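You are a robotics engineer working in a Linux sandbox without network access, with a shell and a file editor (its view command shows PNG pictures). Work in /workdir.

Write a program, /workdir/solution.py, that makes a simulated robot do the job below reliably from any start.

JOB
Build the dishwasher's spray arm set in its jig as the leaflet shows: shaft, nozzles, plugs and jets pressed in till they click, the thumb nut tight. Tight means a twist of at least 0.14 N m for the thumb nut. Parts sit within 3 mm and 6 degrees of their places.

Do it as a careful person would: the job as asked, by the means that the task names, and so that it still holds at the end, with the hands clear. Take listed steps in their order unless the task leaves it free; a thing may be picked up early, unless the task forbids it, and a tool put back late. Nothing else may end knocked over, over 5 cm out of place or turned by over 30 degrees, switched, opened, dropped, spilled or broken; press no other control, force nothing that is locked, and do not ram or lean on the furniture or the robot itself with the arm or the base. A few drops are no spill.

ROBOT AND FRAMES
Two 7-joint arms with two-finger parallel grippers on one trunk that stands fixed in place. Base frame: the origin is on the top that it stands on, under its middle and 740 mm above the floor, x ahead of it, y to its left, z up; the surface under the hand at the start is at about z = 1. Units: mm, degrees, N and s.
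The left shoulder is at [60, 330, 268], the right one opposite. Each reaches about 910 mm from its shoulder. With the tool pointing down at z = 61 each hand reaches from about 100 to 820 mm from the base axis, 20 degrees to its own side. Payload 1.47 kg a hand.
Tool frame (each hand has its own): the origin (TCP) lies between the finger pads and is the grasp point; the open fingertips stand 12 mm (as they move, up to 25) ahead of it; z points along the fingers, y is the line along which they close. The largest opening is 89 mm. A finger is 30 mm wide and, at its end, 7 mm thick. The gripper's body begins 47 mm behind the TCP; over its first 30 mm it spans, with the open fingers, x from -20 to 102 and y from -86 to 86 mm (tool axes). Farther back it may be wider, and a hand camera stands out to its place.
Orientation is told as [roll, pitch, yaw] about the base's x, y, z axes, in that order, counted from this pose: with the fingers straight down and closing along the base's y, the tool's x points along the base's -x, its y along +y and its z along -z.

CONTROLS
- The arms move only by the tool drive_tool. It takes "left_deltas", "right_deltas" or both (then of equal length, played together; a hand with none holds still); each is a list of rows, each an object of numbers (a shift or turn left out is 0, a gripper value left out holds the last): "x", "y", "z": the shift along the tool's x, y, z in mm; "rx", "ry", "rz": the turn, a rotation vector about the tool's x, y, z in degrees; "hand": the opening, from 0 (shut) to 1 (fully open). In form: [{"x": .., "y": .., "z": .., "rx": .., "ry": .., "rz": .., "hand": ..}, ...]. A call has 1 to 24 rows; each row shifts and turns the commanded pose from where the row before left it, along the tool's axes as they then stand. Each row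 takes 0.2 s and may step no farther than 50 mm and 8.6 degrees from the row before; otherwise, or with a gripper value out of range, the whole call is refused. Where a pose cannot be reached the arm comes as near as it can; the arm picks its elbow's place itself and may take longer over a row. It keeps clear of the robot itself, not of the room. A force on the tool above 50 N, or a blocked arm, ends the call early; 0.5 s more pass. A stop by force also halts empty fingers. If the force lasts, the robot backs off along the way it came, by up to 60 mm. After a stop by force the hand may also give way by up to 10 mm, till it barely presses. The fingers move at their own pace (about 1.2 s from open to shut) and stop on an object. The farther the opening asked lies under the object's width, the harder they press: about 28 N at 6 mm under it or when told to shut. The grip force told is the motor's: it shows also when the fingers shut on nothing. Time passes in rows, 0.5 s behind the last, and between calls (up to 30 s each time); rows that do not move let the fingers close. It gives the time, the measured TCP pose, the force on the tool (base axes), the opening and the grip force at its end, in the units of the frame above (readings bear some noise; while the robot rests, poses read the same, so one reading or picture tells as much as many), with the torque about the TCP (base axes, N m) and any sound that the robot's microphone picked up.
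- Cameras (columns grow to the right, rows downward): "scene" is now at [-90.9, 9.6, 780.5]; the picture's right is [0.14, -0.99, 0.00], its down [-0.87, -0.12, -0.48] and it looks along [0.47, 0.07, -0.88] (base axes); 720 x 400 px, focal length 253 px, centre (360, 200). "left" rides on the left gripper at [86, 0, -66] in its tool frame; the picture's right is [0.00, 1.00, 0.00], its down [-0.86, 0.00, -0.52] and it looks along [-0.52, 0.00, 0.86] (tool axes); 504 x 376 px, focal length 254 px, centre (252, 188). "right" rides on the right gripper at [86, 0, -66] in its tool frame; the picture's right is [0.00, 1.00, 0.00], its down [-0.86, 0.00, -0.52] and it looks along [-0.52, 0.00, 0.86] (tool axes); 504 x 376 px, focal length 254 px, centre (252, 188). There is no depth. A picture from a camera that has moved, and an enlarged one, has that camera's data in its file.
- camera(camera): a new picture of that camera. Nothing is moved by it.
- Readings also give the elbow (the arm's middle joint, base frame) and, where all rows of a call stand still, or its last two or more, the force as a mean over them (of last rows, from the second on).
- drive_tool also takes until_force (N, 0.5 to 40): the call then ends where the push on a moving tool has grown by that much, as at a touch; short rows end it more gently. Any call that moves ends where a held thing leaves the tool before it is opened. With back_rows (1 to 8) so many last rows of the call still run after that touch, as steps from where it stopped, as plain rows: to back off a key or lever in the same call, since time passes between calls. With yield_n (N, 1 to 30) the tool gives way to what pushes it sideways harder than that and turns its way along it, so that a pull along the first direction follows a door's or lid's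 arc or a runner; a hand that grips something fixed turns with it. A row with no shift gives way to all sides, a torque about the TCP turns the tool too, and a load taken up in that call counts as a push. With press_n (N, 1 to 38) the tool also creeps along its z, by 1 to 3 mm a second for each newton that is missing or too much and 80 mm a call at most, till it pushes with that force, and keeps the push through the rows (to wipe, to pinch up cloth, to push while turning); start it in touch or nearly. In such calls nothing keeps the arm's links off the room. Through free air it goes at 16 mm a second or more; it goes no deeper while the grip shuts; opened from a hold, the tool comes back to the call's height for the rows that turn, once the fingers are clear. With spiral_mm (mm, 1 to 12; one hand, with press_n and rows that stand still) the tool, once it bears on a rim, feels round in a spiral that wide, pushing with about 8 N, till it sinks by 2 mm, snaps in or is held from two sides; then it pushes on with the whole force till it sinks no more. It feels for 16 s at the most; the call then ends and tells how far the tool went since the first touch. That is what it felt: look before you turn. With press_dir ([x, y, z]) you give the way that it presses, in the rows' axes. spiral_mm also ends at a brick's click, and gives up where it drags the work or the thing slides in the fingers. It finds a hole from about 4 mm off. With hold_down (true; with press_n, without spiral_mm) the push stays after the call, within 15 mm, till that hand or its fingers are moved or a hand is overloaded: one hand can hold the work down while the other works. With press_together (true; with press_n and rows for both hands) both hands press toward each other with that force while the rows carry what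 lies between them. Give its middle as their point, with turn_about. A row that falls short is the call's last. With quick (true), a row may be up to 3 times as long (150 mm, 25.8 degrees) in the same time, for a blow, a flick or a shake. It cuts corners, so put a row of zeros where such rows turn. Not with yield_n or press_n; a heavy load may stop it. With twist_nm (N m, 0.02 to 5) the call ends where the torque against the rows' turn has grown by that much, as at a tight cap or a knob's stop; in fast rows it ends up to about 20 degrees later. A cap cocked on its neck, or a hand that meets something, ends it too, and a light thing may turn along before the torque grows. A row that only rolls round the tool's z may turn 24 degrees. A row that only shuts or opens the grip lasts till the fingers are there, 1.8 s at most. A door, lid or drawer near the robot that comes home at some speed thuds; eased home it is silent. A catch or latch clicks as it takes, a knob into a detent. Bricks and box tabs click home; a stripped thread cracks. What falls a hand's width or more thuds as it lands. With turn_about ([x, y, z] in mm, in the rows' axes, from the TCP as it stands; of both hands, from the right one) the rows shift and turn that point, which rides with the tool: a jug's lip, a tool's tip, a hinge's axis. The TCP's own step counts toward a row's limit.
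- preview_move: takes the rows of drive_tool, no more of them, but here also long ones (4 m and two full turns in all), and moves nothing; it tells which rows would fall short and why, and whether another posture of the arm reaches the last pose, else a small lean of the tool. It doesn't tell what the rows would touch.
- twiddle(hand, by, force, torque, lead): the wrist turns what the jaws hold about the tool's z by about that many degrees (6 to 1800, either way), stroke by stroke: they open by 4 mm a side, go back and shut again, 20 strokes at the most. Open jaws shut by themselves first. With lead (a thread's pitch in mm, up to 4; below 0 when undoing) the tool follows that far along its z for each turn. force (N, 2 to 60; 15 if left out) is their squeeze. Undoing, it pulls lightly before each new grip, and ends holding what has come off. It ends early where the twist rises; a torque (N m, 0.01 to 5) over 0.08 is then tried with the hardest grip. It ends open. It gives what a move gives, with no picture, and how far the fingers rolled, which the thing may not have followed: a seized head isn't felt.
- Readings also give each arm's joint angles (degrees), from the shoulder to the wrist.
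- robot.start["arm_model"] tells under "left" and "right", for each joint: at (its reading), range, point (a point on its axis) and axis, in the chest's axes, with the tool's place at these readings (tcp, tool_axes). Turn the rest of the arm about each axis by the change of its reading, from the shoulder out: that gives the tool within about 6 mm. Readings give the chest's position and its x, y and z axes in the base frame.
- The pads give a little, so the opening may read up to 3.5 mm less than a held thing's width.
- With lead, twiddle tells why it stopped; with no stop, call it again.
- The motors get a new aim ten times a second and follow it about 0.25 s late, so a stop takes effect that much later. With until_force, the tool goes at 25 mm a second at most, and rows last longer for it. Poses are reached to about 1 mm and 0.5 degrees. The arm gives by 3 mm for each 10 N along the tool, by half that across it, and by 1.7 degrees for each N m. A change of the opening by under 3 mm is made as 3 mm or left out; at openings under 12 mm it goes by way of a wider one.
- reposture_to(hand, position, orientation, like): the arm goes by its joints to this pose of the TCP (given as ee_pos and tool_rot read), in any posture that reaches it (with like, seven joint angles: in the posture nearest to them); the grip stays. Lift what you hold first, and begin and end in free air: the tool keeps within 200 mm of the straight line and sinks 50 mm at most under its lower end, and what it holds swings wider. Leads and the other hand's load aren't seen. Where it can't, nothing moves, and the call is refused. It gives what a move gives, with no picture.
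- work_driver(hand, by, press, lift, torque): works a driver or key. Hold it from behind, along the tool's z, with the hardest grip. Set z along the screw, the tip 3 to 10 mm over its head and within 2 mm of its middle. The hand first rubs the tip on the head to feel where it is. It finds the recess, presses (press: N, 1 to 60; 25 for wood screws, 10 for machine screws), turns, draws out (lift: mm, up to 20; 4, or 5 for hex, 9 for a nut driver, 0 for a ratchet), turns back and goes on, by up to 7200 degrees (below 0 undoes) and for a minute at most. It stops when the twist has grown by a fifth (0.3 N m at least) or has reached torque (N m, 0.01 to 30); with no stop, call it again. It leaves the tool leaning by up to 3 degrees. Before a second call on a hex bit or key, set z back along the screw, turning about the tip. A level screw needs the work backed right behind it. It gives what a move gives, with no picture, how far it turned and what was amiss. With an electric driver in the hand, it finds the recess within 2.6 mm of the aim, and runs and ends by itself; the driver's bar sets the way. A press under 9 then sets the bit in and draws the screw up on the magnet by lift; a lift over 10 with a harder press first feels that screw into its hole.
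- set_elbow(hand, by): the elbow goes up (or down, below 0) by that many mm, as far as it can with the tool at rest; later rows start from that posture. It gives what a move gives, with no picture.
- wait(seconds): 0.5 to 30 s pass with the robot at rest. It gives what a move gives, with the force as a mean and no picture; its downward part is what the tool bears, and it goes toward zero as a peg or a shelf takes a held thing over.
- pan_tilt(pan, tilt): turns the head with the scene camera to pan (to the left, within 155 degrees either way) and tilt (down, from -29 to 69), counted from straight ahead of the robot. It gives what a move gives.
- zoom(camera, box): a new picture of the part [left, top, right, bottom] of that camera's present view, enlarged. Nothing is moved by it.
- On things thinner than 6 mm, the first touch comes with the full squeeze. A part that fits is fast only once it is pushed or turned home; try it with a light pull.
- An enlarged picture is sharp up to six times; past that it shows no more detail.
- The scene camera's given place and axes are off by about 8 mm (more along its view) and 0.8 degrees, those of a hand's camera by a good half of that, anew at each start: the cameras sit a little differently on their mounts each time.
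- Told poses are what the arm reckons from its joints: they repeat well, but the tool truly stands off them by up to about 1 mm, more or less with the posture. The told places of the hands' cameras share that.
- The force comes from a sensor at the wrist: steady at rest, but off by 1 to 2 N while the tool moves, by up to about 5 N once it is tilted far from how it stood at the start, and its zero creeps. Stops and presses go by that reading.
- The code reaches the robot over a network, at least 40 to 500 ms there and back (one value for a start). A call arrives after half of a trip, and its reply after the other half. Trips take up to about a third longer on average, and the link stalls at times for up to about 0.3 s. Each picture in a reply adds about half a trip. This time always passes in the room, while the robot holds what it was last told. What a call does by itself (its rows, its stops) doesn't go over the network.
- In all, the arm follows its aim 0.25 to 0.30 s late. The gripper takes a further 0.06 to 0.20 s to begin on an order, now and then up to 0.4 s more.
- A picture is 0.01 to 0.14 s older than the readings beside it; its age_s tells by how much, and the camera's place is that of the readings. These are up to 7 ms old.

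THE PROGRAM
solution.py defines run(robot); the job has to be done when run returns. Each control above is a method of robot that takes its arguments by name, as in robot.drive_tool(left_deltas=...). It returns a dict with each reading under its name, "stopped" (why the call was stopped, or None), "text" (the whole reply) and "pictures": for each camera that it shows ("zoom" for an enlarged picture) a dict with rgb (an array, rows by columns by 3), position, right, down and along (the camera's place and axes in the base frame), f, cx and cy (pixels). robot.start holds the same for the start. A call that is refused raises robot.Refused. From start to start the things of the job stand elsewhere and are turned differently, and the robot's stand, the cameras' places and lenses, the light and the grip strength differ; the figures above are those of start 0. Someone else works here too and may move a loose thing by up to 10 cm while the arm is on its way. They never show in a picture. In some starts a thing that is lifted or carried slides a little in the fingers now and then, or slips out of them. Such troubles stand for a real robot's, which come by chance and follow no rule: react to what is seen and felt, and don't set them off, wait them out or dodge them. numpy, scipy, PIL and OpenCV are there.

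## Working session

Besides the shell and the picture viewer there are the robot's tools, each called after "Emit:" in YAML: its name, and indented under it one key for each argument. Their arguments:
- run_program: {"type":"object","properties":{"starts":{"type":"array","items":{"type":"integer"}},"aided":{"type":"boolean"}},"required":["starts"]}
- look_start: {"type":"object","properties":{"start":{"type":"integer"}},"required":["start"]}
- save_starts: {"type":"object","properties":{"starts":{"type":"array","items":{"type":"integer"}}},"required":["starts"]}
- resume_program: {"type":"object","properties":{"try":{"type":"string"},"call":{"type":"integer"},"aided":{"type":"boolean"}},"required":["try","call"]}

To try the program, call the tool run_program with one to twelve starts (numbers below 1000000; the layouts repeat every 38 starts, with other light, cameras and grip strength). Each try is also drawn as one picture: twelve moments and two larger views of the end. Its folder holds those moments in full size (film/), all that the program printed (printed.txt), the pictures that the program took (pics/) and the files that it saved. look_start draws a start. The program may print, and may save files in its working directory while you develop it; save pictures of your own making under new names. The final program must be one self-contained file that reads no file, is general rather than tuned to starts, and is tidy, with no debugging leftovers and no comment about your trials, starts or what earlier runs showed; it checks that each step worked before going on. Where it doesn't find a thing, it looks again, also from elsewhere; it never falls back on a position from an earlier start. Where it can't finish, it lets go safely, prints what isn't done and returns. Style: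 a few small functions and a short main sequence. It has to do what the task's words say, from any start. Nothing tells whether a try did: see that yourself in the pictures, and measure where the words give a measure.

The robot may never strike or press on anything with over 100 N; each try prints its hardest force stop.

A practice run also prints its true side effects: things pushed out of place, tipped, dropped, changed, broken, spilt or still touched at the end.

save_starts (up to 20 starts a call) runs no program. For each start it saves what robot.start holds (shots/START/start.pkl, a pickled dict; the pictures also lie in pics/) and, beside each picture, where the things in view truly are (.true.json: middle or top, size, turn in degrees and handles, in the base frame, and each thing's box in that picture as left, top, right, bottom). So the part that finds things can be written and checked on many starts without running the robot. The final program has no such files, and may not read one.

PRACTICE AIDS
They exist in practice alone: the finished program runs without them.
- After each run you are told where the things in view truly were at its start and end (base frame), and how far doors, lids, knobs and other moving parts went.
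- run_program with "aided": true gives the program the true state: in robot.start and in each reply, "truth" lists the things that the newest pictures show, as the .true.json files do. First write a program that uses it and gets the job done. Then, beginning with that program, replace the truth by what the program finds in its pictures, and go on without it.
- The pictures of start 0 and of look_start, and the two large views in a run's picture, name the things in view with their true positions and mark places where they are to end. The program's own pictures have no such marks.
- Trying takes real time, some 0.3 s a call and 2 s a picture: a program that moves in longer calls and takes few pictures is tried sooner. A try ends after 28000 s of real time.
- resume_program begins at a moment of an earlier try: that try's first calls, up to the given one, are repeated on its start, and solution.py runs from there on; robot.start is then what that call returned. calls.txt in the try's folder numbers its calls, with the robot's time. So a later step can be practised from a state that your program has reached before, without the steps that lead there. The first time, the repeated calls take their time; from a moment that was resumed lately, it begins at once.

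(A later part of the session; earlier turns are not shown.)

```bash
cd /workdir && cat src/f_bench.py src/g_job.py
```

```text
# ---------------------------------------------------------------- the bench

FAR = 2000
FOUND = 0.42
TABLE = block(np.eye(4), (-FAR, -FAR, -100), (FAR, FAR, -8))
MAST = [*pillar((0, 0, 0), 50, 60), block(np.eye(4), (-110, -28, 84), (74, 28, 108)),
        block(frame(y=-7), (-35, -25, 0), (25, 25, 800), 10)]
# Measured from the jig: the 2 mm mats; then the walls and what stands at the next workplace, which the arms keep out of.
MATS = [((-156, -423, -FAR), (174, 423, FAR)), ((-156, -FAR, -FAR), (174, -441, FAR))]
SURROUNDINGS = [((-FAR, 585, 0), (FAR, FAR, FAR)), ((375, -FAR, 0), (FAR, FAR, FAR)),
                ((-105, -FAR, 0), (-10, -458, 12)), ((-150, -FAR, 0), (32, -470, 12)),
                ((55, -FAR, 0), (176, -500, 57)), ((-110, -FAR, 0), (0, -540, 36)),
                ((-200, -FAR, 0), (400, -700, 130)), ((170, -FAR, 0), (400, -750, 270))]


@dataclass(eq=False)
class Thing:
    kind: Kind
    pose: np.ndarray
    pictures: tuple = ()
    mounted: bool = False

    @property
    def middle(self):
        return moved(self.pose, self.kind.shape.middle)

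    def blocks(self, margin=0):
        return [block(self.pose, low, high, margin) for low, high in self.kind.shape.bulk]


class Bench(Mover):
    """Knows what lies where, and looks for what it does not know."""

    def __init__(self, robot):
        super().__init__(robot)
        self.things, self.room, self.unknown, self.suspects, self.bad_grasps, self.clicks = [], [], [], [], [], 0
        self.jig = self.mats = self.spots = self.doubt = None

    def call(self, control, **arguments):
        reply = super().call(control, **arguments)
        heard = str(reply.get('heard'))
        self.clicks += heard.count('snap') + heard.count('click') - heard.count('pop')
        for arm in self.arms:
            part = arm.held
            if part and (arm.width < 0.5 * part.kind.width or 'left the tool' in str(reply['stopped'])):
                part.pose = arm.pose @ arm.hold
                arm.carry(None)
                self.forget(part)
                raise Failed(f'the {part.kind.name} slipped out of the fingers')
        return reply

    def blocks(self, skip=None):
        return [TABLE, *MAST, *self.room, *self.unknown, *self.clutter(skip)]

    def clutter(self, skip=None, margin=0):
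        return [each for thing in self.things if thing is not skip for each in thing.blocks(margin)]

    def columns(self):
        return [each for arm in self.arms for each in pillar(arm.base, 62, 300)]

    def loose(self, kind):
        return [thing for thing in self.things if thing.kind is kind and not thing.mounted]

    def flat_things(self):
        return [thing for thing in self.things if thing.kind in (JIG, *LONG_THINGS)]

    def ledges(self):
        """Points along the tops of the jig, the bars and the holders, where a dropped part may land."""
        return [moved(thing.pose, (0, y, thing.kind.shape.middle[2])) for thing in self.flat_things()
                for y in (-50, 50, -150, 150) if abs(y) < thing.kind.shape.edges[:, 1].max()]

    def foot(self, point):
        """The point under this one, on the table, on the mat or on top of a flat thing."""
        tops = [thing.middle[2] for thing in self.flat_things()
                if distance_to(thing.blocks(), np.array([*point[:2], thing.middle[2] - 1])) < 0]
        return np.array([*point[:2], max([2.0 * (distance_to(self.mats, point) < 0), *(z for z in tops if z < point[2] - 2)])])

    def picture(self, arm, point=None, size=0):
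        """The whole view of an arm's camera, or an enlarged one that is `size` mm high around a point."""
        if point is None:
            return Picture(arm, self.robot.camera(camera=arm.name)['pictures'][arm.name])
        lens = self.robot.start['pictures'][arm.name]['f']
        local = moved(inverse(arm.pose @ MOUNT @ arm.camera_error), point)
        half = WIDE / 2 * np.clip(size * lens / local[2] / WIDE[1], 1 / 6, 0.9)
        centre = np.clip(WIDE / 2 + lens * local[:2] / local[2], half, WIDE - half)
        box = np.round([*centre - half, *centre + half], 1).tolist()
        return Picture(arm, self.robot.zoom(camera=arm.name, box=box)['pictures']['zoom'])

    def portrait(self, arm, thing):
        return self.picture(arm) if thing.kind in LONG_THINGS else self.picture(arm, thing.middle, 75)

    def blind(self, tool, point, skip=None):
        """How much of the space around a point is hidden from the camera of a tool at this pose."""
        around = np.add(point, [(0, 0, -5), (10, 0, 0), (-10, 0, 0), (0, 10, 0), (0, -10, 0)])
        return np.mean(hidden(MAST + self.columns() + self.clutter(skip), (tool @ MOUNT)[:3, 3], around))

    def look(self, point, distance, slants, skip=None):
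        """Brings a hand's camera to a new place with a clear view of a point; gives that arm."""
        options = []
        for (rank, slant), turn in itertools.product(enumerate(slants), range(0, 360, 30)):
            tool = frame(point, z=turn, y=slant - 31, x=180) @ frame(-moved(MOUNT, (0, 0, distance)))
            stale = any(difference(tool, arm.pose) < 80 for arm in self.arms)
            options.append(Option([tool], 0.7 * rank + 9 * self.blind(tool, point, skip) + 3 * stale + 0.5 * self.random.random()))
        return self.begin(self.rank(options, OPEN), OPEN).arm

    def find_jig(self):
        """Looks along the bench for the jig and the leaflet behind it, staying high until they are known."""
        left = self.arms[0]
        centres, radii, _ = left.balls(left.q[None], left.width)
        wall = max(500, (centres[0, :, 1] + radii).max() + 10)
        self.unknown = [block(np.eye(4), low, (FAR, FAR, top)) for low, top in
                        (((150, -FAR, 0), 140), ((580, -FAR, 0), 270), ((720, -FAR, 0), FAR), ((-FAR, wall, 0), FAR))]
        between = np.mean([arm.pose[1, 3] for arm in self.arms])
        for aside in (0, 150, -150, 60, -300, -60):
            point = (350, np.clip(between + aside, -300, 330), 0)
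            picture = self.picture(self.look(point, 470, (0, 15, 30)))
            pose = seek(picture, JIG.shape, [frame(point, z=turn) for turn in range(-20, 21)], 280)
            if pose is not None:
                return pose
        raise Failed('the jig was not found')

    def find_leaflet(self):
        guesses = [self.jig.pose @ frame((225, 0, 0), z=turn, y=25) for turn in range(-8, 9)]
        self.unknown = self.unknown[:1] + [block(self.jig.pose @ frame((165, 0, 0), y=25), (0, -280, 0), (200, 280, 310))]
        for ahead in (130, 150, 110, 90):
            picture = self.picture(self.look(moved(self.jig.pose, (ahead, 0, 0)), 400, (0, 15, 30)))
            pose = seek(picture, LEAFLET.shape, guesses, 60)
            if pose is not None:
                self.things.append(Thing(LEAFLET, pose))
                self.unknown.pop()
                return

    def survey(self):
        """Calibrates the cameras, finds the jig and looks over the whole workplace around it."""
        for arm in self.arms:
            calibrate(arm, [self.robot.start['pictures'][arm.name]])
        self.jig = Thing(JIG, self.find_jig(), mounted=True)
        self.things.append(self.jig)
        x, y, _ = origin = self.jig.pose[:3, 3]
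        self.mats, self.room = ([block(frame(origin), *corners) for corners in boxes] for boxes in (MATS, SURROUNDINGS))
        self.find_leaflet()
        self.spots = np.mgrid[10:x + 350:20, y - 495:y + 570:20, 12:13].reshape(3, -1).T
        self.doubt = np.zeros(len(self.spots))
        self.take_stock()
        self.find(SHAFT)
        self.unknown.pop(0)

    def take_stock(self):
        """Looks over the whole table afresh, and a second time while anything of the set is lacking."""
        self.things = [thing for thing in self.things if thing.mounted or thing.kind not in SMALL_PARTS]
        for looks in range(16):
            kinds = [thing.kind for thing in self.things]
            if looks >= 8 and all(kinds.count(kind) >= kind.count for kind in SMALL_PARTS + LONG_THINGS):
                break
            self.doubt += {0: 1, 10: 0.3}.get(looks, 0)
            self.explore(340 if looks < 8 or all(kind in kinds for kind in LONG_THINGS) else 420)

    def explore(self, distance=340):
        """Looks at the piece of the table that is least known."""
        taken = distance_to(MAST + self.columns() + self.room + self.clutter(), self.spots) < 6
        nearness = np.exp(-(length(self.spots[::3, None] - self.spots) / 130) ** 2)
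        best = np.argmax(nearness @ (self.doubt * ~taken))
        self.doubt *= 1 - 0.5 * nearness[best]
        try:
            self.scan(self.look(self.spots[3 * best] * (1, 1, 0), distance, (0, 15, 30, 45)))
        except NoWay:
            pass

    def scan(self, arm):
        """Adds the things that are new in the view of an arm's camera."""
        centres, radii, rank = arm.balls(arm.q[None], arm.width)
        own = [block(frame(centre), (0, 0, 0), (0, 0, 0), 0.75 * radius) for centre, radius in zip(centres[0, rank < 4], radii)]
        behind = block(np.eye(4), (-FAR, -FAR, 0), (-40, FAR, 30))
        wide = self.picture(arm).masked([behind, *own, *self.columns(), *MAST, *self.room], 12)
        centre = wide.ground(WIDE / 2, 2)
        for kind in LONG_THINGS:
            if not any(thing.kind is kind for thing in self.things):
                guesses = [frame(centre, z=turn) for turn in np.arange(-90, 90, 1.5)]
                pose = seek(wide.masked(self.clutter(), 18), kind.shape, guesses, 260, 0.62 if kind is JET_HOLDER else 0.53)
                self.things += [Thing(kind, pose)] if pose is not None else []
        wide = wide.masked(self.clutter(margin=3), 12)
        seen = sample(cv2.erode(wide.clear, np.ones((9, 9)), borderValue=0), wide.project(self.spots))
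        self.doubt *= 1 - 0.95 * seen * np.exp(-(length(self.spots - centre) / 330) ** 4)
        for point in blobs(wide)[:16]:
            if not hidden(self.clutter(margin=3), wide.eye, point):
                close = self.picture(arm, point, 100)
                support, kind, pose = identify([close], self.foot(point), SMALL_PARTS, 16)
                if support > FOUND and distance_to(self.clutter(), moved(pose, kind.shape.middle)) > 3:
                    self.things.append(Thing(kind, pose, (close,)))

    def search(self, ledge, kind):
        """Looks for a dropped part around a point on top of a flat thing."""
        picture = self.picture(self.look(ledge + (0, 0, 10), 260, (25, 40, 10)), ledge, 140)
        known = [each for thing in self.things if thing.kind in SMALL_PARTS for each in thing.blocks(1)]
        support, _, pose = identify([picture.masked(known, ledge[2])], ledge, [kind], 60)
        if support > FOUND + 0.04 and abs(self.foot(moved(pose, kind.shape.middle))[2] - ledge[2]) < 1:
            self.things.append(Thing(kind, pose, (picture,)))
            self.suspects = []

    def find(self, kind):
        """A loose part of this kind: first one that lies in the way, then one that stands near the hand at work."""
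        for tries in range(20):
            while self.suspects and kind in SMALL_PARTS:
                self.search(self.suspects.pop(0), kind)
            if self.loose(kind):
                hand = min((arm.pose[:3, 3] for arm in self.arms), key=lambda place: place[2])
                return min(self.loose(kind), key=lambda thing: (self.foot(thing.middle)[2] < 5,
                                                                length(thing.middle - hand) + 10 * tilt_of(thing.pose)))
            if tries % 8 == 6:
                self.take_stock()
            else:
                self.explore()
            self.suspects = self.ledges() if tries % 8 == 4 and not self.loose(kind) else []
        raise Missing(f'no {kind.name} was found')

    def forget(self, thing):
        """Notes that a thing is no longer where it was, and is most likely near there."""
        def away(points):
            return length((points - thing.middle)[..., :2])

        self.things = [other for other in self.things if other is not thing]
        self.doubt += 0.03 + 4 * np.exp(-(away(self.spots) / 110) ** 2)
        self.suspects = sorted((ledge for ledge in self.ledges() if away(ledge) < 110 and ledge[2] < thing.middle[2] - 3), key=away)

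    def refresh(self, arm, thing):
        """Takes a loose thing's pose from a new picture; tells whether it is still there."""
        if thing.kind in LONG_THINGS:
            picture = self.picture(arm).masked(self.clutter(thing), thing.middle[2])
            level = frame(self.foot(thing.middle), z=heading(thing.pose[:, 0]))
            guess = match(picture, [(thing.kind.shape, level @ frame(z=turn)) for turn in (-1, 0, 1)], 12)[0][2]
            pose, support = fit(thing.kind.shape, guess, [picture], (3, 3, 1, 0.3, 0.3, 2), 3)
        else:
            picture = self.picture(arm, thing.middle, 90)
            kinds = (PLUG, SLEEVE) if thing.kind.colour == 'black' else (thing.kind,)
            support, kind, pose = identify([*thing.pictures, picture], self.foot(thing.middle), kinds)
            support *= kind is thing.kind
        if support > FOUND:
            thing.pose, thing.pictures = pose, (*thing.pictures[-1:], picture)
        return support > FOUND


# ---------------------------------------------------------------- taking and putting down

HOVER = 55
ROOM = 14
STAND_UP = (-64, -58, -52, -45)


def grasp(kind, lean=0, tilts=(0,), roll=0):
    """The tool's pose in a part's axes, leaning so far and clear of the table at each tilt of the part.

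    Rolled sideways, the fingers go as low as they can.
    """
    pad = frame((0, 0, 5 if roll else kind.grip + 5), x=roll) @ frame(y=lean, x=180)
    corners = [(x, y, 0) for x in (-10, 10) for y in (-kind.width / 2 - 10, kind.width / 2 + 10)]
    for tilt in tilts:
        up = frame(y=tilt)[2, :3]
        pad[:3, 3] += max(0, 6.5 + kind.shape.underside(tilt) - min(moved(pad, corners) @ up)) * up
    return pad @ frame((0, 0, 5 - fingertip(kind.width)))


def grasps(part, straight):
    """Tool poses that take a part, with their costs: along its axis, or in any way that lets it be put down better."""
    kind = part.kind
    if tilt_of(part.pose) > 20:
        return [] if straight else grasps_lying(part)
    ways = [(0, 0)] if straight else [(lean, 0) for lean in (0, -12, 12, -24, 24, 33, -38, -52, -64)]
    ways += [(24, 7), (-52, -4)] if kind.grip > 5 and not straight else []
    most = 0 if straight else {WASH_ARM: 12, RINSE_ARM: 18}.get(kind, 0)
    return [(part.pose @ frame(z=turn) @ frame((shift, 0, 0)) @ grasp(kind, lean, roll=roll),
             abs(lean) / 15 + abs(shift) / 4 + (roll / 8) ** 2)
            for turn in ((-90, 90) if kind in LONG_THINGS else range(0, 360, 15))
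            for roll in range(-most, most + 1, 6) for lean, shift in ways]


def grasps_lying(part):
    """Ways to take a part that has fallen over, so as to stand it up or else to lay it on its side."""
    tilt = tilt_of(part.pose)
    turns = [heading(part.pose[:, 2])] if tilt < 160 else range(0, 360, 30)
    ways = [(0, lean, 0) for lean in STAND_UP] + [(90, lean, 0) for lean in range(-140, -50, 10)]
    ways += [(90, lean, 180) for lean in range(-120, -50, 10)]
    return [(frame(part.pose[:3, 3], z=turn, y=tilt) @ grasp(part.kind, lean, [tilt, after]) @ frame(z=flip),
             after / 10 + abs(lean + 90) / 20) for turn in turns for after, lean, flip in ways if abs(lean + tilt) < 65]


def backed(pose, distance=HOVER):
    return pose @ frame((0, 0, -distance))


def ways_to_take(bench, part, arms, straight):
    """The grasps that an arm can make, best first, and the opening for them: a narrow one only where it helps."""
    options = [Option([backed(pose), backed(pose, 25), pose], cost + 6 * bench.blind(backed(pose), part.middle, part)
                      + sum(3 for bad in bench.bad_grasps if difference(bad, pose) < 5))
               for pose, cost in grasps(part, straight)]
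    widths = part.kind.width + ROOM, part.kind.width + ROOM / 2
    wide, narrow = (bench.rank(options, width, arms if straight else None, bench.blocks(part)) for width in widths)
    return (wide, widths[0]) if wide and all(wide[0].cost < option.cost + 2 for option in narrow) else (narrow, widths[1])


def dislodge(bench, part):
    """Pinches a part that no proper grasp fits, in any way, and draws it a little into the open."""
    points, floor = moved(part.pose, part.kind.shape.edges[:, :3]), bench.foot(part.middle)
    width = 6 + (part.kind.width if part.kind in (SHAFT, *LONG_THINGS) else 2 * length((points - floor)[:, :2]).max())
    obstacles = bench.blocks(part)[1:] + bench.columns()
    shift = max((25 * frame(z=turn)[:3, 0] for turn in range(0, 360, 15)),
                key=lambda shift: distance_to(obstacles, floor + (0, 0, 8) + np.outer((0.3, 0.6, 1), shift)).sum())
    options = []
    for turn, aside, lean, high in itertools.product(range(0, 360, 15), (0, -6, 6, -11, 11), (0, -40), (0, 1)):
        pad = frame((*floor[:2], max(floor[2] + 7.5, high * (points[:, 2].max() + 2))), z=heading(part.pose[:, 1]) + turn)
        pose = pad @ frame((aside, 0, -lean / 8), y=lean, x=180) @ frame((0, 0, 5 - fingertip(20)))
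        options.append(Option([backed(pose), pose, frame(shift + (0, 0, 3)) @ pose], abs(aside) / 3 - lean / 20 + 5 * high))
    option = bench.begin(bench.rank(options, width, None, bench.blocks(part)), width)
    bench.drive(option.arm, option.poses[1], 3, until_force=6)
    bench.grip(option.arm, 0)
    bench.drive(option.arm, frame(shift + (0, 0, 3)) @ option.arm.aim, 3, until_force=8)
    bench.grip(option.arm, width)
    bench.drive(option.arm, backed(option.arm.aim), 20)


def approach(bench, part, arms):
    """Brings an open hand in front of a part, if it can one of `arms` and straight; gives the arm and its grasp."""
    for _ in range(4):
        for straight in (True, False):
            ranked, width = ways_to_take(bench, part, arms, straight)
            if ranked:
                break
        if ranked:
            arm, tilt = bench.begin(ranked, width).arm, tilt_of(part.pose)
            bench.call('wait', seconds=0.5)
        if ranked and bench.refresh(arm, part):
            poses = [pose for pose, _ in grasps(part, straight) if difference(backed(pose), arm.pose) < 12]
            if poses and abs(tilt_of(part.pose) - tilt) < 20:
                return arm, min(poses, key=lambda pose: difference(backed(pose), arm.pose))
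        elif not bench.refresh(bench.look(part.middle, 230, (35, 20, 50), part), part):
            raise Failed(f'the {part.kind.name} is not where it was seen')
        elif not ways_to_take(bench, part, arms, False)[0]:
            dislodge(bench, part)
            break
    raise Failed(f'no grasp fits the {part.kind.name} as it lay')


def pick(bench, part, arms):
    """Takes a part up from the table; gives the arm that holds it."""
    try:
        arm, pose = approach(bench, part, arms)
        bench.drive(arm, backed(pose, HOVER - 8))
        bench.drive(arm, pose, 5, until_force=8)
        if difference(arm.pose, pose) < 2.8:
            bench.grip(arm, 0)
        if abs(arm.width - part.kind.width + 0.7) > max(2.2, 0.11 * part.kind.width):
            bench.grip(arm, part.kind.width + ROOM / 2)
            bench.drive(arm, backed(pose))
            bench.bad_grasps.append(pose)
            raise Failed(f'the fingers missed the {part.kind.name}')
    except Failed:
        bench.forget(part)
        raise
    bench.things.remove(part)
    arm.carry(part)
    bench.drive(arm, raised(backed(pose, HOVER - 15), 20), 15)
    return arm


def check_hold(arm, picture):
    """Finds in a picture how the part sits between the fingers, even if it slid or swung; tells how well."""
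    kind, view = arm.held.kind, picture.unmasked()
    pad, held = picture.tool @ frame((0, 0, fingertip(arm.width) - 5)), picture.tool @ arm.hold
    pose, support = fit(kind.shape, held, [view], (1.5, 0.3, 0.1, 0.3, 2, 1), 2.5, pad)
    if kind in SMALL_PARTS and (support < 0.5 or length(moved(pose - held, (0, 0, kind.grip))) > 1.4):
        slid = [(kind.shape, pad @ frame((0, 0, slide), y=swing) @ inverse(pad) @ held)
                for slide in range(-12, 9) for swing in range(-35, 36, 5)]
        fits = [fit(kind.shape, guess, [view], (0.1, 0.3, 3, 0.3, 4, 1), 2.5, pad) for _, _, guess in match(view, slid, 0)[:4]]
        pose, support = max([(pose, support - 0.1), *fits], key=lambda result: result[1])
    arm.hold = inverse(picture.tool) @ pose
    return support


def release(bench, arm):
    """Opens the fingers a little and draws them back; gives the part where they left it."""
    part = arm.held
    part.pose, part.pictures = arm.pose @ arm.hold, ()
    arm.carry(None)
    bench.grip(arm, part.kind.width + 8)
    bench.drive(arm, raised(backed(arm.aim), 5), 20)
    return part


def free_spots(bench, arms):
    """Level places on the table with room around them, in easy reach of one of the arms, each with a cost."""
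    spots, blocks = bench.spots, bench.blocks()[1:] + bench.columns()
    room = np.minimum(distance_to(blocks, spots), distance_to(blocks, spots + (0, 0, 180)) - 60)
    reach = np.min([np.abs(length(spots - arm.base) - 450) for arm in arms], 0)
    merit = np.minimum(room, 70) - 0.2 * reach + 20 * (distance_to(bench.mats, spots) < 0) - 30 * np.minimum(bench.doubt, 1)
    merit[(np.abs(distance_to(bench.mats, spots)) < 25) | (room < 35) | (reach > 260)] = -np.inf
    for _ in range(10):
        if merit.max() > -np.inf:
            best = spots[merit.argmax()]
            yield bench.foot(best), -merit.max() / 30
            merit[length(spots - best) < 70] = -np.inf


def put_down(bench, arm, arms):
    """Puts the held part where one of the arms can take it better: upright if the grip allows it, else on its side."""
    kind, ahead = arm.held.kind, inverse(arm.hold)[:3, 2]
    options, obstacles = [], bench.blocks()[1:] + bench.columns()
    spots = [*free_spots(bench, arms), (bench.foot(arm.held.middle), 2)]
    for tilt in (0,) if kind in LONG_THINGS else (0, 90):
        now = inverse(arm.hold @ frame(z=heading(ahead) if tilt else 0))
        then = grasp(kind, STAND_UP[0] if tilt else 0, [tilt, 0]) @ frame(z=90 * (kind in LONG_THINGS))
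        places = [(rest_pose(kind, spot, heading(arm.held.pose[:, 0]) + turn, tilt), cost + tilt / 5)
                  for spot, cost in spots for turn in range(0, 360, 30)]
        later = [Option([place @ then]) for place, _ in places]
        handy = {id(option.poses) for option in bench.rank(later, kind.width + ROOM, None if tilt else arms)}
        for (place, cost), option in zip(places, later):
            pose = place @ now
            if tilt_of(pose) > 105 and distance_to(obstacles, moved(pose, np.array(arm.load)[:, :3])).min() > 8:
                options.append(Option([raised(pose, 50), pose, raised(backed(pose), 5)], cost + 8 * (id(option.poses) not in handy)))
    pose = bench.begin(bench.rank(options, kind.width + 8, [arm])).poses[1]
    bench.drive(arm, raised(pose, 10), 15)
    bench.drive(arm, raised(pose, -4), 0.6, until_force=3)
    bench.things.append(release(bench, arm))
```

```bash
cd /workdir && cat src/h_mount.py; cat dev/mk.sh; cat dev/trace.py; cat dev/off.py
```

```text
# ---------------------------------------------------------------- mounting

PRESSED_IN = (SHAFT, *STEMMED)
NUT_TORQUE = 0.22
NUT_LEAD = 1.25
# The shaft's end meets the palm when it is this far behind the TCP.
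PALM = 42.5
# An arm that pushes down bends outward by this share of what it bends up.
SPLAY = 0.42


@dataclass
class Seat:
    """Where a kind of part belongs in the axes of the thing that takes it, and how far it slides in or on."""
    kind: Kind
    base: Thing
    place: tuple
    depth: float
    tried: bool = False
    fast: bool = False

    @property
    def home(self):
        return self.base.pose @ frame(self.place)

    @property
    def mark(self):
        """The point to aim by: the mouth of a hole, or the middle of what is free of the shaft."""
        return moved(self.home, (0, 0, self.depth if self.kind in PRESSED_IN else self.depth / 2))

    def tool(self, hold, near):
        """The tool's pose with the held part at home, turned as little as may be from the pose `near`."""
        turn = heading((inverse(self.home) @ near @ hold)[:, 0])
        return self.home @ frame(z=round(turn / self.kind.symmetry) * self.kind.symmetry) @ inverse(hold)

    def lowest(self, tool):
        """That pose, raised to keep the palm off the shaft's end."""
        return raised(tool, max(0, self.home[2, 3] + self.depth - PALM - tool[2, 3]))


def ways_in(bench, seat, hold, arms):
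    """The ways to bring a held part from where its seat is in view down onto it, best first."""
    options = []
    for turn in range(-90, 270, max(seat.kind.symmetry, 30)):
        home = seat.tool(hold, frame(z=turn, x=180))
        for aside in (-70, 70) if seat.kind in LONG_THINGS else (0,):
            above = raised(home, seat.depth + 35) @ frame((0, aside, 0))
            cost = 6 * bench.blind(above, seat.mark + (0, 0, 6), seat.base)
            options.append(Option([above, raised(home, seat.depth), seat.lowest(home)], cost))
    return bench.rank(options, seat.kind.width + 8, arms)


def locate(bench, seat, picture, part, extent):
    """Corrects the place of the jig and all in it by the edges near a seat that the part leaves in view."""
    origin, edges = frame(seat.mark * (1, 1, 0)), []
    for thing in [seat.base] if seat.kind in PRESSED_IN else [thing for thing in bench.things if thing.mounted]:
        own = thing.kind.shape.seen_from(moved(inverse(thing.pose), picture.eye))
        points = moved(thing.pose, own[:, :3])
        keep = (length(points - seat.mark) < extent) & ~hidden(bench.clutter(thing, -0.5) + part.blocks(), picture.eye, points)
        edges += list(np.hstack([points - origin[:3, 3], own[:, 3:] @ thing.pose[:3, :3].T])[keep])
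    if not edges:
        return False
    shape = Shape(edges, middle=seat.mark[2])
    slack = (2, 2, 0.05, 0, 0, seat.kind in PRESSED_IN or extent > 200)
    fits = [fit(shape, pose, [picture], slack, 3) for pose in (origin, match(picture, [(shape, origin)], 10)[0][2])]
    pose, support = max(fits, key=lambda result: result[1] - 0.01 * difference(result[0], origin))
    for thing in bench.things:
        if thing.mounted and support > 0.35:
            thing.pose = pose @ inverse(origin) @ thing.pose
    return support > 0.35


def over(arm, seat, height=0):
    """The tool's pose with the held part this high over the mouth of its seat."""
    return raised(seat.tool(arm.hold, arm.aim), seat.depth + height)


def line_up(bench, arm, seat):
    """Brings the held part over the mouth of its seat, by a look at both."""
    bench.begin(ways_in(bench, seat, arm.hold, [arm]))
    bench.call('wait', seconds=0.5)
    part = Thing(seat.kind, arm.pose @ arm.hold)
    picture = bench.portrait(arm, part)
    if check_hold(arm, picture) < 0.35 or tilt_of(arm.hold) < 170:
        raise Failed(f'the {seat.kind.name} sits askew in the fingers')
    if seat.kind in LONG_THINGS:
        locate(bench, seat, picture, part, 250)
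    if not locate(bench, seat, bench.picture(arm, seat.mark, 90), part, 45 + seat.depth / 2):
        raise Failed(f'the seat of the {seat.kind.name} was not made out')
    bench.drive(arm, over(arm, seat, 10), 20)


def sunk(arm, seat):
    """How far the held part is in its hole or on the shaft."""
    return seat.home[2, 3] + seat.depth - (arm.pose @ arm.hold)[2, 3]


def bearing(arm, pose, lead):
    """What to tell an arm for it to bear straight down at this pose, bent by `lead` mm."""
    inward = (arm.base - pose[:3, 3]) * (1, 1, 0)
    return frame(lead * (SPLAY * inward / length(inward) - (0, 0, 1))) @ pose


def shove(bench, arm, force):
    """Pushes straight down, step by step, till it clicks or takes the force; tells whether it clicked."""
    start, clicks = arm.pose, bench.clicks
    for depth in np.arange(2.5, 32, 2.5):
        gone = start[2, 3] - arm.pose[2, 3]
        goal = bearing(arm, raised(start, -gone), depth - gone)
        if bench.drive(arm, goal, 1):
            break
        arm.aim = goal
        if bench.clicks > clicks or arm.force[2] > force:
            break
    bench.drive(arm, arm.pose, 3)
    return bench.clicks > clicks


def find_hole(bench, arm, seat):
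    """Touches the rim with the held part's stem, then dabs round the hole till the stem dips in; tells whether it did."""
    rim = frame(6.5 * seat.base.pose[:3, 0]) @ over(arm, seat)
    bench.drive(arm, bearing(arm, rim, -9))
    if not bench.drive(arm, bearing(arm, rim, 6), 0.6, until_force=3):
        return False
    # The camera cannot tell how far along its line of sight the part is; the touch does.
    sight = moved(arm.hold, (0, 0, 17)) - MOUNT[:3, 3]
    arm.hold = frame(-sunk(arm, seat) * sight / sight[2] * (0.8, 0, 1)) @ arm.hold
    for aside in ((0, 0), (-1.3, 0), (1.3, 0), (0, -1.3), (0, 1.3), (-2.6, 0), (2.6, 0)):
        mouth = over(arm, seat) @ frame((*aside, 0))
        bench.drive(arm, raised(mouth, 5), 4)
        bench.drive(arm, raised(mouth, -1.3), 1.3)
        goal = bearing(arm, raised(mouth, -1.3), 2)
        arm.aim = raised(mouth, -1.3)
        bench.drive(arm, goal, 0.7)
        arm.aim = goal
        if sunk(arm, seat) > 1.1:
            return True
    return False


def press_in(bench, arm, seat):
    """Pushes the held part into its hole; tells whether it clicked, or is at least seen to stand in the hole."""
    if seat.kind is SHAFT:
        bench.drive(arm, over(arm, seat, -7), 0.7, yield_n=1, until_force=7)
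    elif not find_hole(bench, arm, seat):
        return False
    if shove(bench, arm, 26):
        return True
    check_hold(arm, bench.picture(arm, seat.mark + (0, 0, 8), 70).behind(seat.base.blocks()))
    return tilt_of(arm.pose @ arm.hold) < 10 and sunk(arm, seat) > 0.5


def slide_on(bench, arm, seat):
    """Lowers the held part onto the shaft, feeling round if it bears on the end; tells whether it went on."""
    way, enough = (6, 2.5) if seat.kind is NUT else (20, 6)
    bench.drive(arm, over(arm, seat, 3), 2, until_force=6)
    bench.drive(arm, over(arm, seat, -way), 0.7, yield_n=1, until_force=7)
    if sunk(arm, seat) < enough:
        bench.play(arm, [{'z': 0}] * 3, press_n=9, spiral_mm=4)
    if sunk(arm, seat) > enough and seat.kind is not NUT:
        bench.drive(arm, seat.lowest(raised(arm.aim, sunk(arm, seat) - seat.depth)), 3, yield_n=2, until_force=8)
    return sunk(arm, seat) > enough


def tighten(bench, arm, seat):
    """Turns the nut between the fingers until it takes the torque, and draws the hand back."""
    arm.carry(None)
    for _ in range(6):
        reply = bench.call('twiddle', hand=arm.name, by=1800, force=15, torque=NUT_TORQUE, lead=NUT_LEAD)
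        if reply['stopped'] or arm.pose[2, 3] < (seat.home @ grasp(NUT))[2, 3] - 3:
            break
    seat.fast = 'torque asked for' in str(reply['stopped'])
    bench.grip(arm, NUT.width + ROOM)
    bench.drive(arm, backed(arm.aim), 20)


def set_in(bench, arm, seat):
    """Takes the held part to its seat and as far home as the grip allows, and lets go of it."""
    seat.tried = True
    clicks = bench.clicks
    line_up(bench, arm, seat)
    if not (press_in if seat.kind in PRESSED_IN else slide_on)(bench, arm, seat):
        bench.drive(arm, raised(arm.pose, 35), 5)
        raise Failed(f'the {seat.kind.name} did not find its way in')
    if seat.kind is NUT:
        tighten(bench, arm, seat)
    else:
        release(bench, arm)
        seat.fast = bench.clicks > clicks


def is_in(bench, seat, short=0):
    """Looks, from up to three sides, whether the part is in its seat, at most about `short` mm from home."""
    kind = seat.kind
    for _ in range(3):
        part = Thing(kind, seat.home)
        arm = bench.look(part.middle + (0, 0, 8), 300 if kind in LONG_THINGS else 230, (40, 30, 50, 20), seat.base)
        picture = bench.portrait(arm, part)
        locate(bench, seat, picture, part, 250 if kind in LONG_THINGS else 45 + seat.depth / 2)
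        view = picture.behind(bench.clutter(margin=-0.5))
        guess = match(view, [(kind.shape, raised(seat.home, height)) for height in range(12)], 1)[0][2]
        pose, support = fit(kind.shape, guess, [view], (0.2, 0.2, 2, 1, 1, 1), 2)
        if support > FOUND and has_colour(view, kind, pose) and length((pose - seat.home)[:3, 3]) < short + 4:
            return True
    return False


def come_down(bench, seat, tool, width):
    """Lowers an empty hand onto a seat till it touches, or is at the pose `tool` in the part's axes; gives the arm."""
    poses = [seat.home @ frame(z=turn) @ tool for turn in range(0, 360, 30)]
    option = bench.begin(bench.rank([Option([raised(pose, seat.depth + 15), seat.lowest(pose)]) for pose in poses], width), width)
    bench.drive(option.arm, option.poses[1], 1, until_force=4 if seat.kind in PRESSED_IN else 8)
    return option.arm


def push_home(bench, seat):
    """Pushes a part down with the fingertips, shut or astride the shaft; tells whether it is home then."""
    width, clicks = 0 if seat.kind in PRESSED_IN else 18, bench.clicks
    arm = come_down(bench, seat, frame((0, 0, seat.kind.shape.height + fingertip(width)), x=180), width)
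    if seat.kind in PRESSED_IN:
        shove(bench, arm, 31)
    bench.drive(arm, raised(arm.pose, 75), 15)
    return bench.clicks > clicks or is_in(bench, seat)


def settle(bench, seat):
    """Makes sure of a part that was let go at its seat and helps it home if need be; tells whether it is there."""
    if seat.kind in PRESSED_IN:
        return seat.fast or (is_in(bench, seat, seat.depth) and push_home(bench, seat))
    if seat.kind is not NUT:
        return is_in(bench, seat) or push_home(bench, seat)
    if not seat.fast and is_in(bench, seat, seat.depth):
        tighten(bench, come_down(bench, seat, raised(grasp(NUT), 6), NUT.width + ROOM), seat)
    return seat.fast and is_in(bench, seat)


def attempt(bench, seat, arms):
    """One go at filling a seat with one of these arms; tells whether it is filled now."""
    for arm in bench.arms:
        if arm.held:
            seat.tried = False
            put_down(bench, arm, arms)
    if not seat.tried:
        arm = pick(bench, bench.find(seat.kind), arms)
        if arm not in arms or min(tilt_of(arm.pose), tilt_of(arm.hold)) < 173:
            return False
        try:
            set_in(bench, arm, seat)
        except NoWay:
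            arms[:] = [other for other in arms if other is not arm] or arms
            raise
    if not settle(bench, seat):
        seat.tried = False
        bench.forget(Thing(seat.kind, raised(seat.home, seat.depth)))
        raise Failed(f'the {seat.kind.name} is not in its seat')
    return True


def mount(bench, seat):
    """Fetches a part and mounts it, trying again when something goes amiss; gives the mounted part."""
    arms = [arm for arm in bench.arms if ways_in(bench, seat, inverse(grasp(seat.kind)), [arm])]
    bench.setbacks = 0
    for _ in range(16):
        try:
            if attempt(bench, seat, arms):
                bench.things.append(Thing(seat.kind, seat.home, mounted=True))
                return bench.things[-1]
        except Failed as failure:
            print(f'Setback: {failure}')
            bench.setbacks += 1
            if isinstance(failure, Missing):
                break
    raise Failed(f'the {seat.kind.name} and the parts after it are not mounted')


def build(bench):
    def stack(kind, height):
        return mount(bench, Seat(kind, shaft, (0, 0, height), SHAFT.shape.height - height))

    def fill(kind, bar, holes):
        for hole in holes:
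            mount(bench, Seat(kind, bar, (0, hole, bar.kind.shape.height - 8), 8))

    shaft = mount(bench, Seat(SHAFT, bench.jig, (0, 0, 14), 12))
    stack(RING, 20)
    stack(BUSH, 28)
    wash_arm = stack(WASH_ARM, 38)
    fill(PLUG, wash_arm, (-167, 167))
    fill(NOZZLE, wash_arm, (-45, 45, -85, 85, -125, 125))
    stack(SLEEVE, 58)
    rinse_arm = stack(RINSE_ARM, 82)
    fill(JET, rinse_arm, (-75, -165, 75, 165))
    stack(BUSH, 98)
    stack(NUT, 108)


def stand_clear(bench):
    """Puts down whatever is still held, and parks both arms."""
    for arm in bench.arms:
        try:
            if arm.held:
                put_down(bench, arm, bench.arms)
            bench.park(arm)
        except Failed as failure:
            print(f'The {arm.name} hand stays where it is: {failure}')


def run(robot):
    bench = Bench(robot)
    try:
        bench.survey()
        build(bench)
    except Failed as failure:
        print(f'Not done: {failure}')
    stand_clear(bench)
cd /workdir; cat src/*.py dev/trace.py "$@" > solution.py; python3 -c "import solution"; wc -l src/*.py | tail -1


# ======== DEV TRACE
import pickle as _pk, time as _tm, traceback as _tb
np.set_printoptions(suppress=True, precision=1, linewidth=250)
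_LOG=[];_REC=[];_T=[0]
def _log(*a): _LOG.append(f'{len(_REC):4d} {_T[0]:6.1f} '+' '.join(map(str,a)))
def _six(a,b=None):
    d=a if b is None else a@inverse(b);return f"{a[:3,3]-(0 if b is None else b[:3,3])} r{Rotation.from_matrix(d[:3,:3]).as_rotvec(degrees=True)}"
class _Proxy:
    def __init__(s,r): s._r=r;s.start=r.start;s.Refused=r.Refused
    def __getattr__(s,n):
        def f(**k):
            _snap()
            try: r=getattr(s._r,n)(**k)
            except s.Refused as e: _REC.append((n,k,str(e)));_log('   REFUSED',n,str(e)[:200]);raise
            keep=dict(r);keep['pictures']={c:dict(p,rgb=cv2.imencode('.png',p['rgb'])[1]) for c,p in r.get('pictures',{}).items() if n in('camera','zoom')}
            _REC.append((n,k,keep));_T[0]=r.get('time_s',_T[0])
            h=k.get('hand') or ('left' if 'left_deltas' in k else 'right');x={a:b for a,b in k.items() if a not in('left_deltas','right_deltas','position','orientation','like','hand','seconds','camera','box')}
            if 'left_ee_pos' in r:
                extra=[l[:150] for l in r['text'].split('\n') if not l.startswith(('left_','right_','chest','head pan','time_s','stops so far','left joints','right joints'))]
                extra=' | '.join(extra).replace('the force on the tool changed by as much as was asked','FORCE').split('; the commanded')[0]
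                if x or extra or 'hand' in str(k.get(h+'_deltas')): _log('     ',n[:5],h[0],x or '',np.array(r[h+'_ee_pos']),np.array(r[h+'_tool_rot']),'F',np.array(r[h+'_force']),'w',r[h+'_grip_width'],round(r[h+'_grip_force']),extra)
            return r
        return f
_B=[];_ST=[]
def _snap():
    for b in _B: _ST.append(dict(n=len(_REC),bench={k:(np.float16(v) if k=='doubt' and v is not None else list(v) if isinstance(v,list) else v) for k,v in vars(b).items() if k in('room','unknown','mats','spots','doubt')},things=[(t.kind.name,t.pose,t.mounted) for t in b.things],arms=[dict(q=a.q,pose=a.pose,width=a.width,camera_error=a.camera_error,hold=a.hold,load=a.load,held=a.held and a.held.kind.name) for a in b.arms]))
def _wrap(owner,name,before=None,after=None):
    g=owner if isinstance(owner,dict) else None;f=g[name] if g else getattr(owner,name)
    def w(*a,**k):
        m=before(*a,**k) if before else None
        r=f(*a,**k)
        if after: after(m,r,*a,**k)
        return r
    g.__setitem__(name,w) if g else setattr(owner,name,w)
_G=globals()
_wrap(Bench,'__init__',None,lambda m,r,b,*x:_B.append(b))
def _th(t): return f'{t.kind.name}{t.middle.round().astype(int)}t{tilt_of(t.pose):.0f}'
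_wrap(_G,'calibrate',None,lambda m,r,a,*x:_log('cal',a.name,round(r,2),_six(a.camera_error)))
_wrap(Bench,'scan',lambda b,a:(len(b.things),len(_REC)),lambda m,r,b,a:_log('scan',a.name,a.pose[:3,3].round(),'pics',len(_REC)-m[1],*[_th(t) for t in b.things[m[0]:]]))
_wrap(Bench,'refresh',lambda b,a,t:t.middle,lambda m,r,b,a,t:_log('  refresh',a.name,r,_th(t),t.middle-m))
_wrap(_G,'mount',lambda b,s:_log('MOUNT',s.kind.name,tuple(map(float,s.place))))
_wrap(_G,'put_down',lambda b,a,*x:_log('  PUTDOWN',a.name,a.held.kind.name,round(180-tilt_of(a.hold))))
_wrap(_G,'check_hold',lambda a,*x:a.hold,lambda m,r,a,*x:_log('  hold',r and round(r,2),_six(a.hold,m),'at',a.hold[:3,3]))
_F=[];_wrap(_G,'fit',None,lambda m,r,*x:_F.append(r))
_wrap(_G,'locate',lambda b,s,*x:s.home,lambda m,r,b,s,*x:_log('  locate',r,round(_F[-2][1],2),round(_F[-1][1],2),_six(s.home,m),'at',s.home[:3,3]))
_wrap(_G,'is_in',None,lambda m,r,b,s,*x:_log('  is_in',r,round(_F[-1][1],2),_six(_F[-1][0],s.home)))
_wrap(_G,'come_down',lambda b,s,*x:_log('  COMEDOWN'))
_wrap(Bench,'search',lambda b,*x:len(b.things),lambda m,r,b,p,k:_log('SEARCH',p,k.name,*[_th(t) for t in b.things[m:]]))
_wrap(_G,'line_up',None,lambda m,r,b,a,s:_log('  home',over(a,s,-s.depth)[:3,3],'now',a.pose[:3,3]))
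_wrap(_G,'find_hole',lambda b,a,s:(a.hold,len(_REC)),lambda m,r,b,a,s:_log('  HOLE',r,'dabs',(len(_REC)-m[1]-2)//3,'dz %.1f sunk %.1f'%((a.hold-m[0])[2,3],sunk(a,s))))
_wrap(_G,'shove',lambda b,a,f:len(_REC),lambda m,r,b,a,f:_log('  SHOVE',r,*[f"{np.array(x[2][a.name+'_force']).round().astype(int)}{x[2][a.name+'_ee_pos'][2]}" for x in _REC[m:]]))
_wrap(_G,'dislodge',lambda b,p:_log('  DISLODGE',_th(p)))
_wrap(Bench,'take_stock',lambda b:_log('STOCK'))
_print=print
def print(*a): _log('PRINT',*a);_print(*[str(x)[:110] for x in a])
_run=run
def run(robot):
    t=_tm.time();c=_tm.process_time()
    try: _run(_Proxy(robot))
    except Exception: _log(_tb.format_exc());_print(_tb.format_exc()[-400:])
    _print('real',round(_tm.time()-t),'cpu',round(_tm.process_time()-c),'calls',len(_REC))
    _pk.dump(_ST,open('states.pkl','wb'));open('log.txt','w').write('\n'.join(_LOG)+'\n');_pk.dump((robot.start,_REC),open('rec.pkl','wb'))
import sys;sys.path.insert(0,'/workdir/dev')
exec(open('/workdir/dev/vis.py').read())
from rec import rec,img
import pickle,time
class Fake:
    class Refused(Exception): pass
    def __init__(s,start): s.start=start;s.st=dict(start,stopped=None)
    def reposture_to(s,hand,position,orientation,like):
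        s.st.update({hand+'_ee_pos':position,hand+'_tool_rot':orientation,hand+'_joint angles':like});return s.st
def plain(n,jig):
    b=Bench(Fake(pickle.load(open(f'/workdir/shots/{n}/start.pkl','rb'))))
    b.jig=Thing(JIG,frame((*jig,0)),mounted=True);o=b.jig.pose
    b.things+=[b.jig,Thing(LEAFLET,o@frame((225,0,0),y=25))];b.mats,b.room=[block(o,*c) for c in MATS],[block(o,*c) for c in SURROUNDINGS]
    b.spots=np.mgrid[10:o[0,3]+350:20,o[1,3]-455:o[1,3]+570:20,12:13].reshape(3,-1).T;b.doubt=np.zeros(len(b.spots))
    for a in b.arms: a.q=PARKED.copy();a.pose=a.tool(a.q[None])[0]
    return b
KINDS={k.name:k for k in (*SMALL_PARTS,*LONG_THINGS,JIG,LEAFLET)}
def at(run,call):
    """bench as it was just before this call"""
    st,R=rec(run);S=pickle.load(open(f'/workdir/runs/{run.replace("_","_start")}/states.pkl','rb'))
    s=[s for s in S if s['n']<=call][-1];b=Bench(Fake(st));b.__dict__.update(s['bench'])
    b.things=[Thing(KINDS[k],p,mounted=m) for k,p,m in s['things']];b.jig=b.things[0] if b.things else None
    if b.jig: o=frame(b.jig.pose[:3,3]);b.mats,b.room=[block(o,*c) for c in MATS],[block(o,*c) for c in SURROUNDINGS]
    for a,d in zip(b.arms,s['arms']):
        a.__dict__.update(d);a.held=a.held and Thing(KINDS[a.held],a.pose@a.hold)
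    return b,R
def pic(run,i):
    b,R=at(run,i);n,k,r=R[i];p=list(r['pictures'].values())[0]
    return Picture(b.arms[k['camera']=='right'],dict(p,rgb=cv2.imdecode(p['rgb'],1)))
import functools;rec=functools.cache(rec)
def boxshape(lo,hi):
    E=[]
    for z in (lo[2],hi[2]): E.append(line_edges([(lo[0],lo[1],z),(hi[0],lo[1],z),(hi[0],hi[1],z),(lo[0],hi[1],z),(lo[0],lo[1],z)],4))
    for x in (lo[0],hi[0]):
        for y in (lo[1],hi[1]): E.append(line_edges([(x,y,lo[2]),(x,y,hi[2])],4))
    return Shape(E)
def blockitems(blocks): return [(boxshape(-h-m,h+m),inverse(t)) for t,h,m in blocks]
def tri(obs):
    A=0;B=0
    for p,px in obs:
        d=p.pose[:3,:3]@np.array([*(np.array(px)-p.centre)/p.f,1]);d/=length(d);M=np.eye(3)-np.outer(d,d);A=A+M;B=B+M@p.eye
    X=np.linalg.solve(A,B);return X,[length(p.project(X)-px).round(1) for p,px in obs]
```

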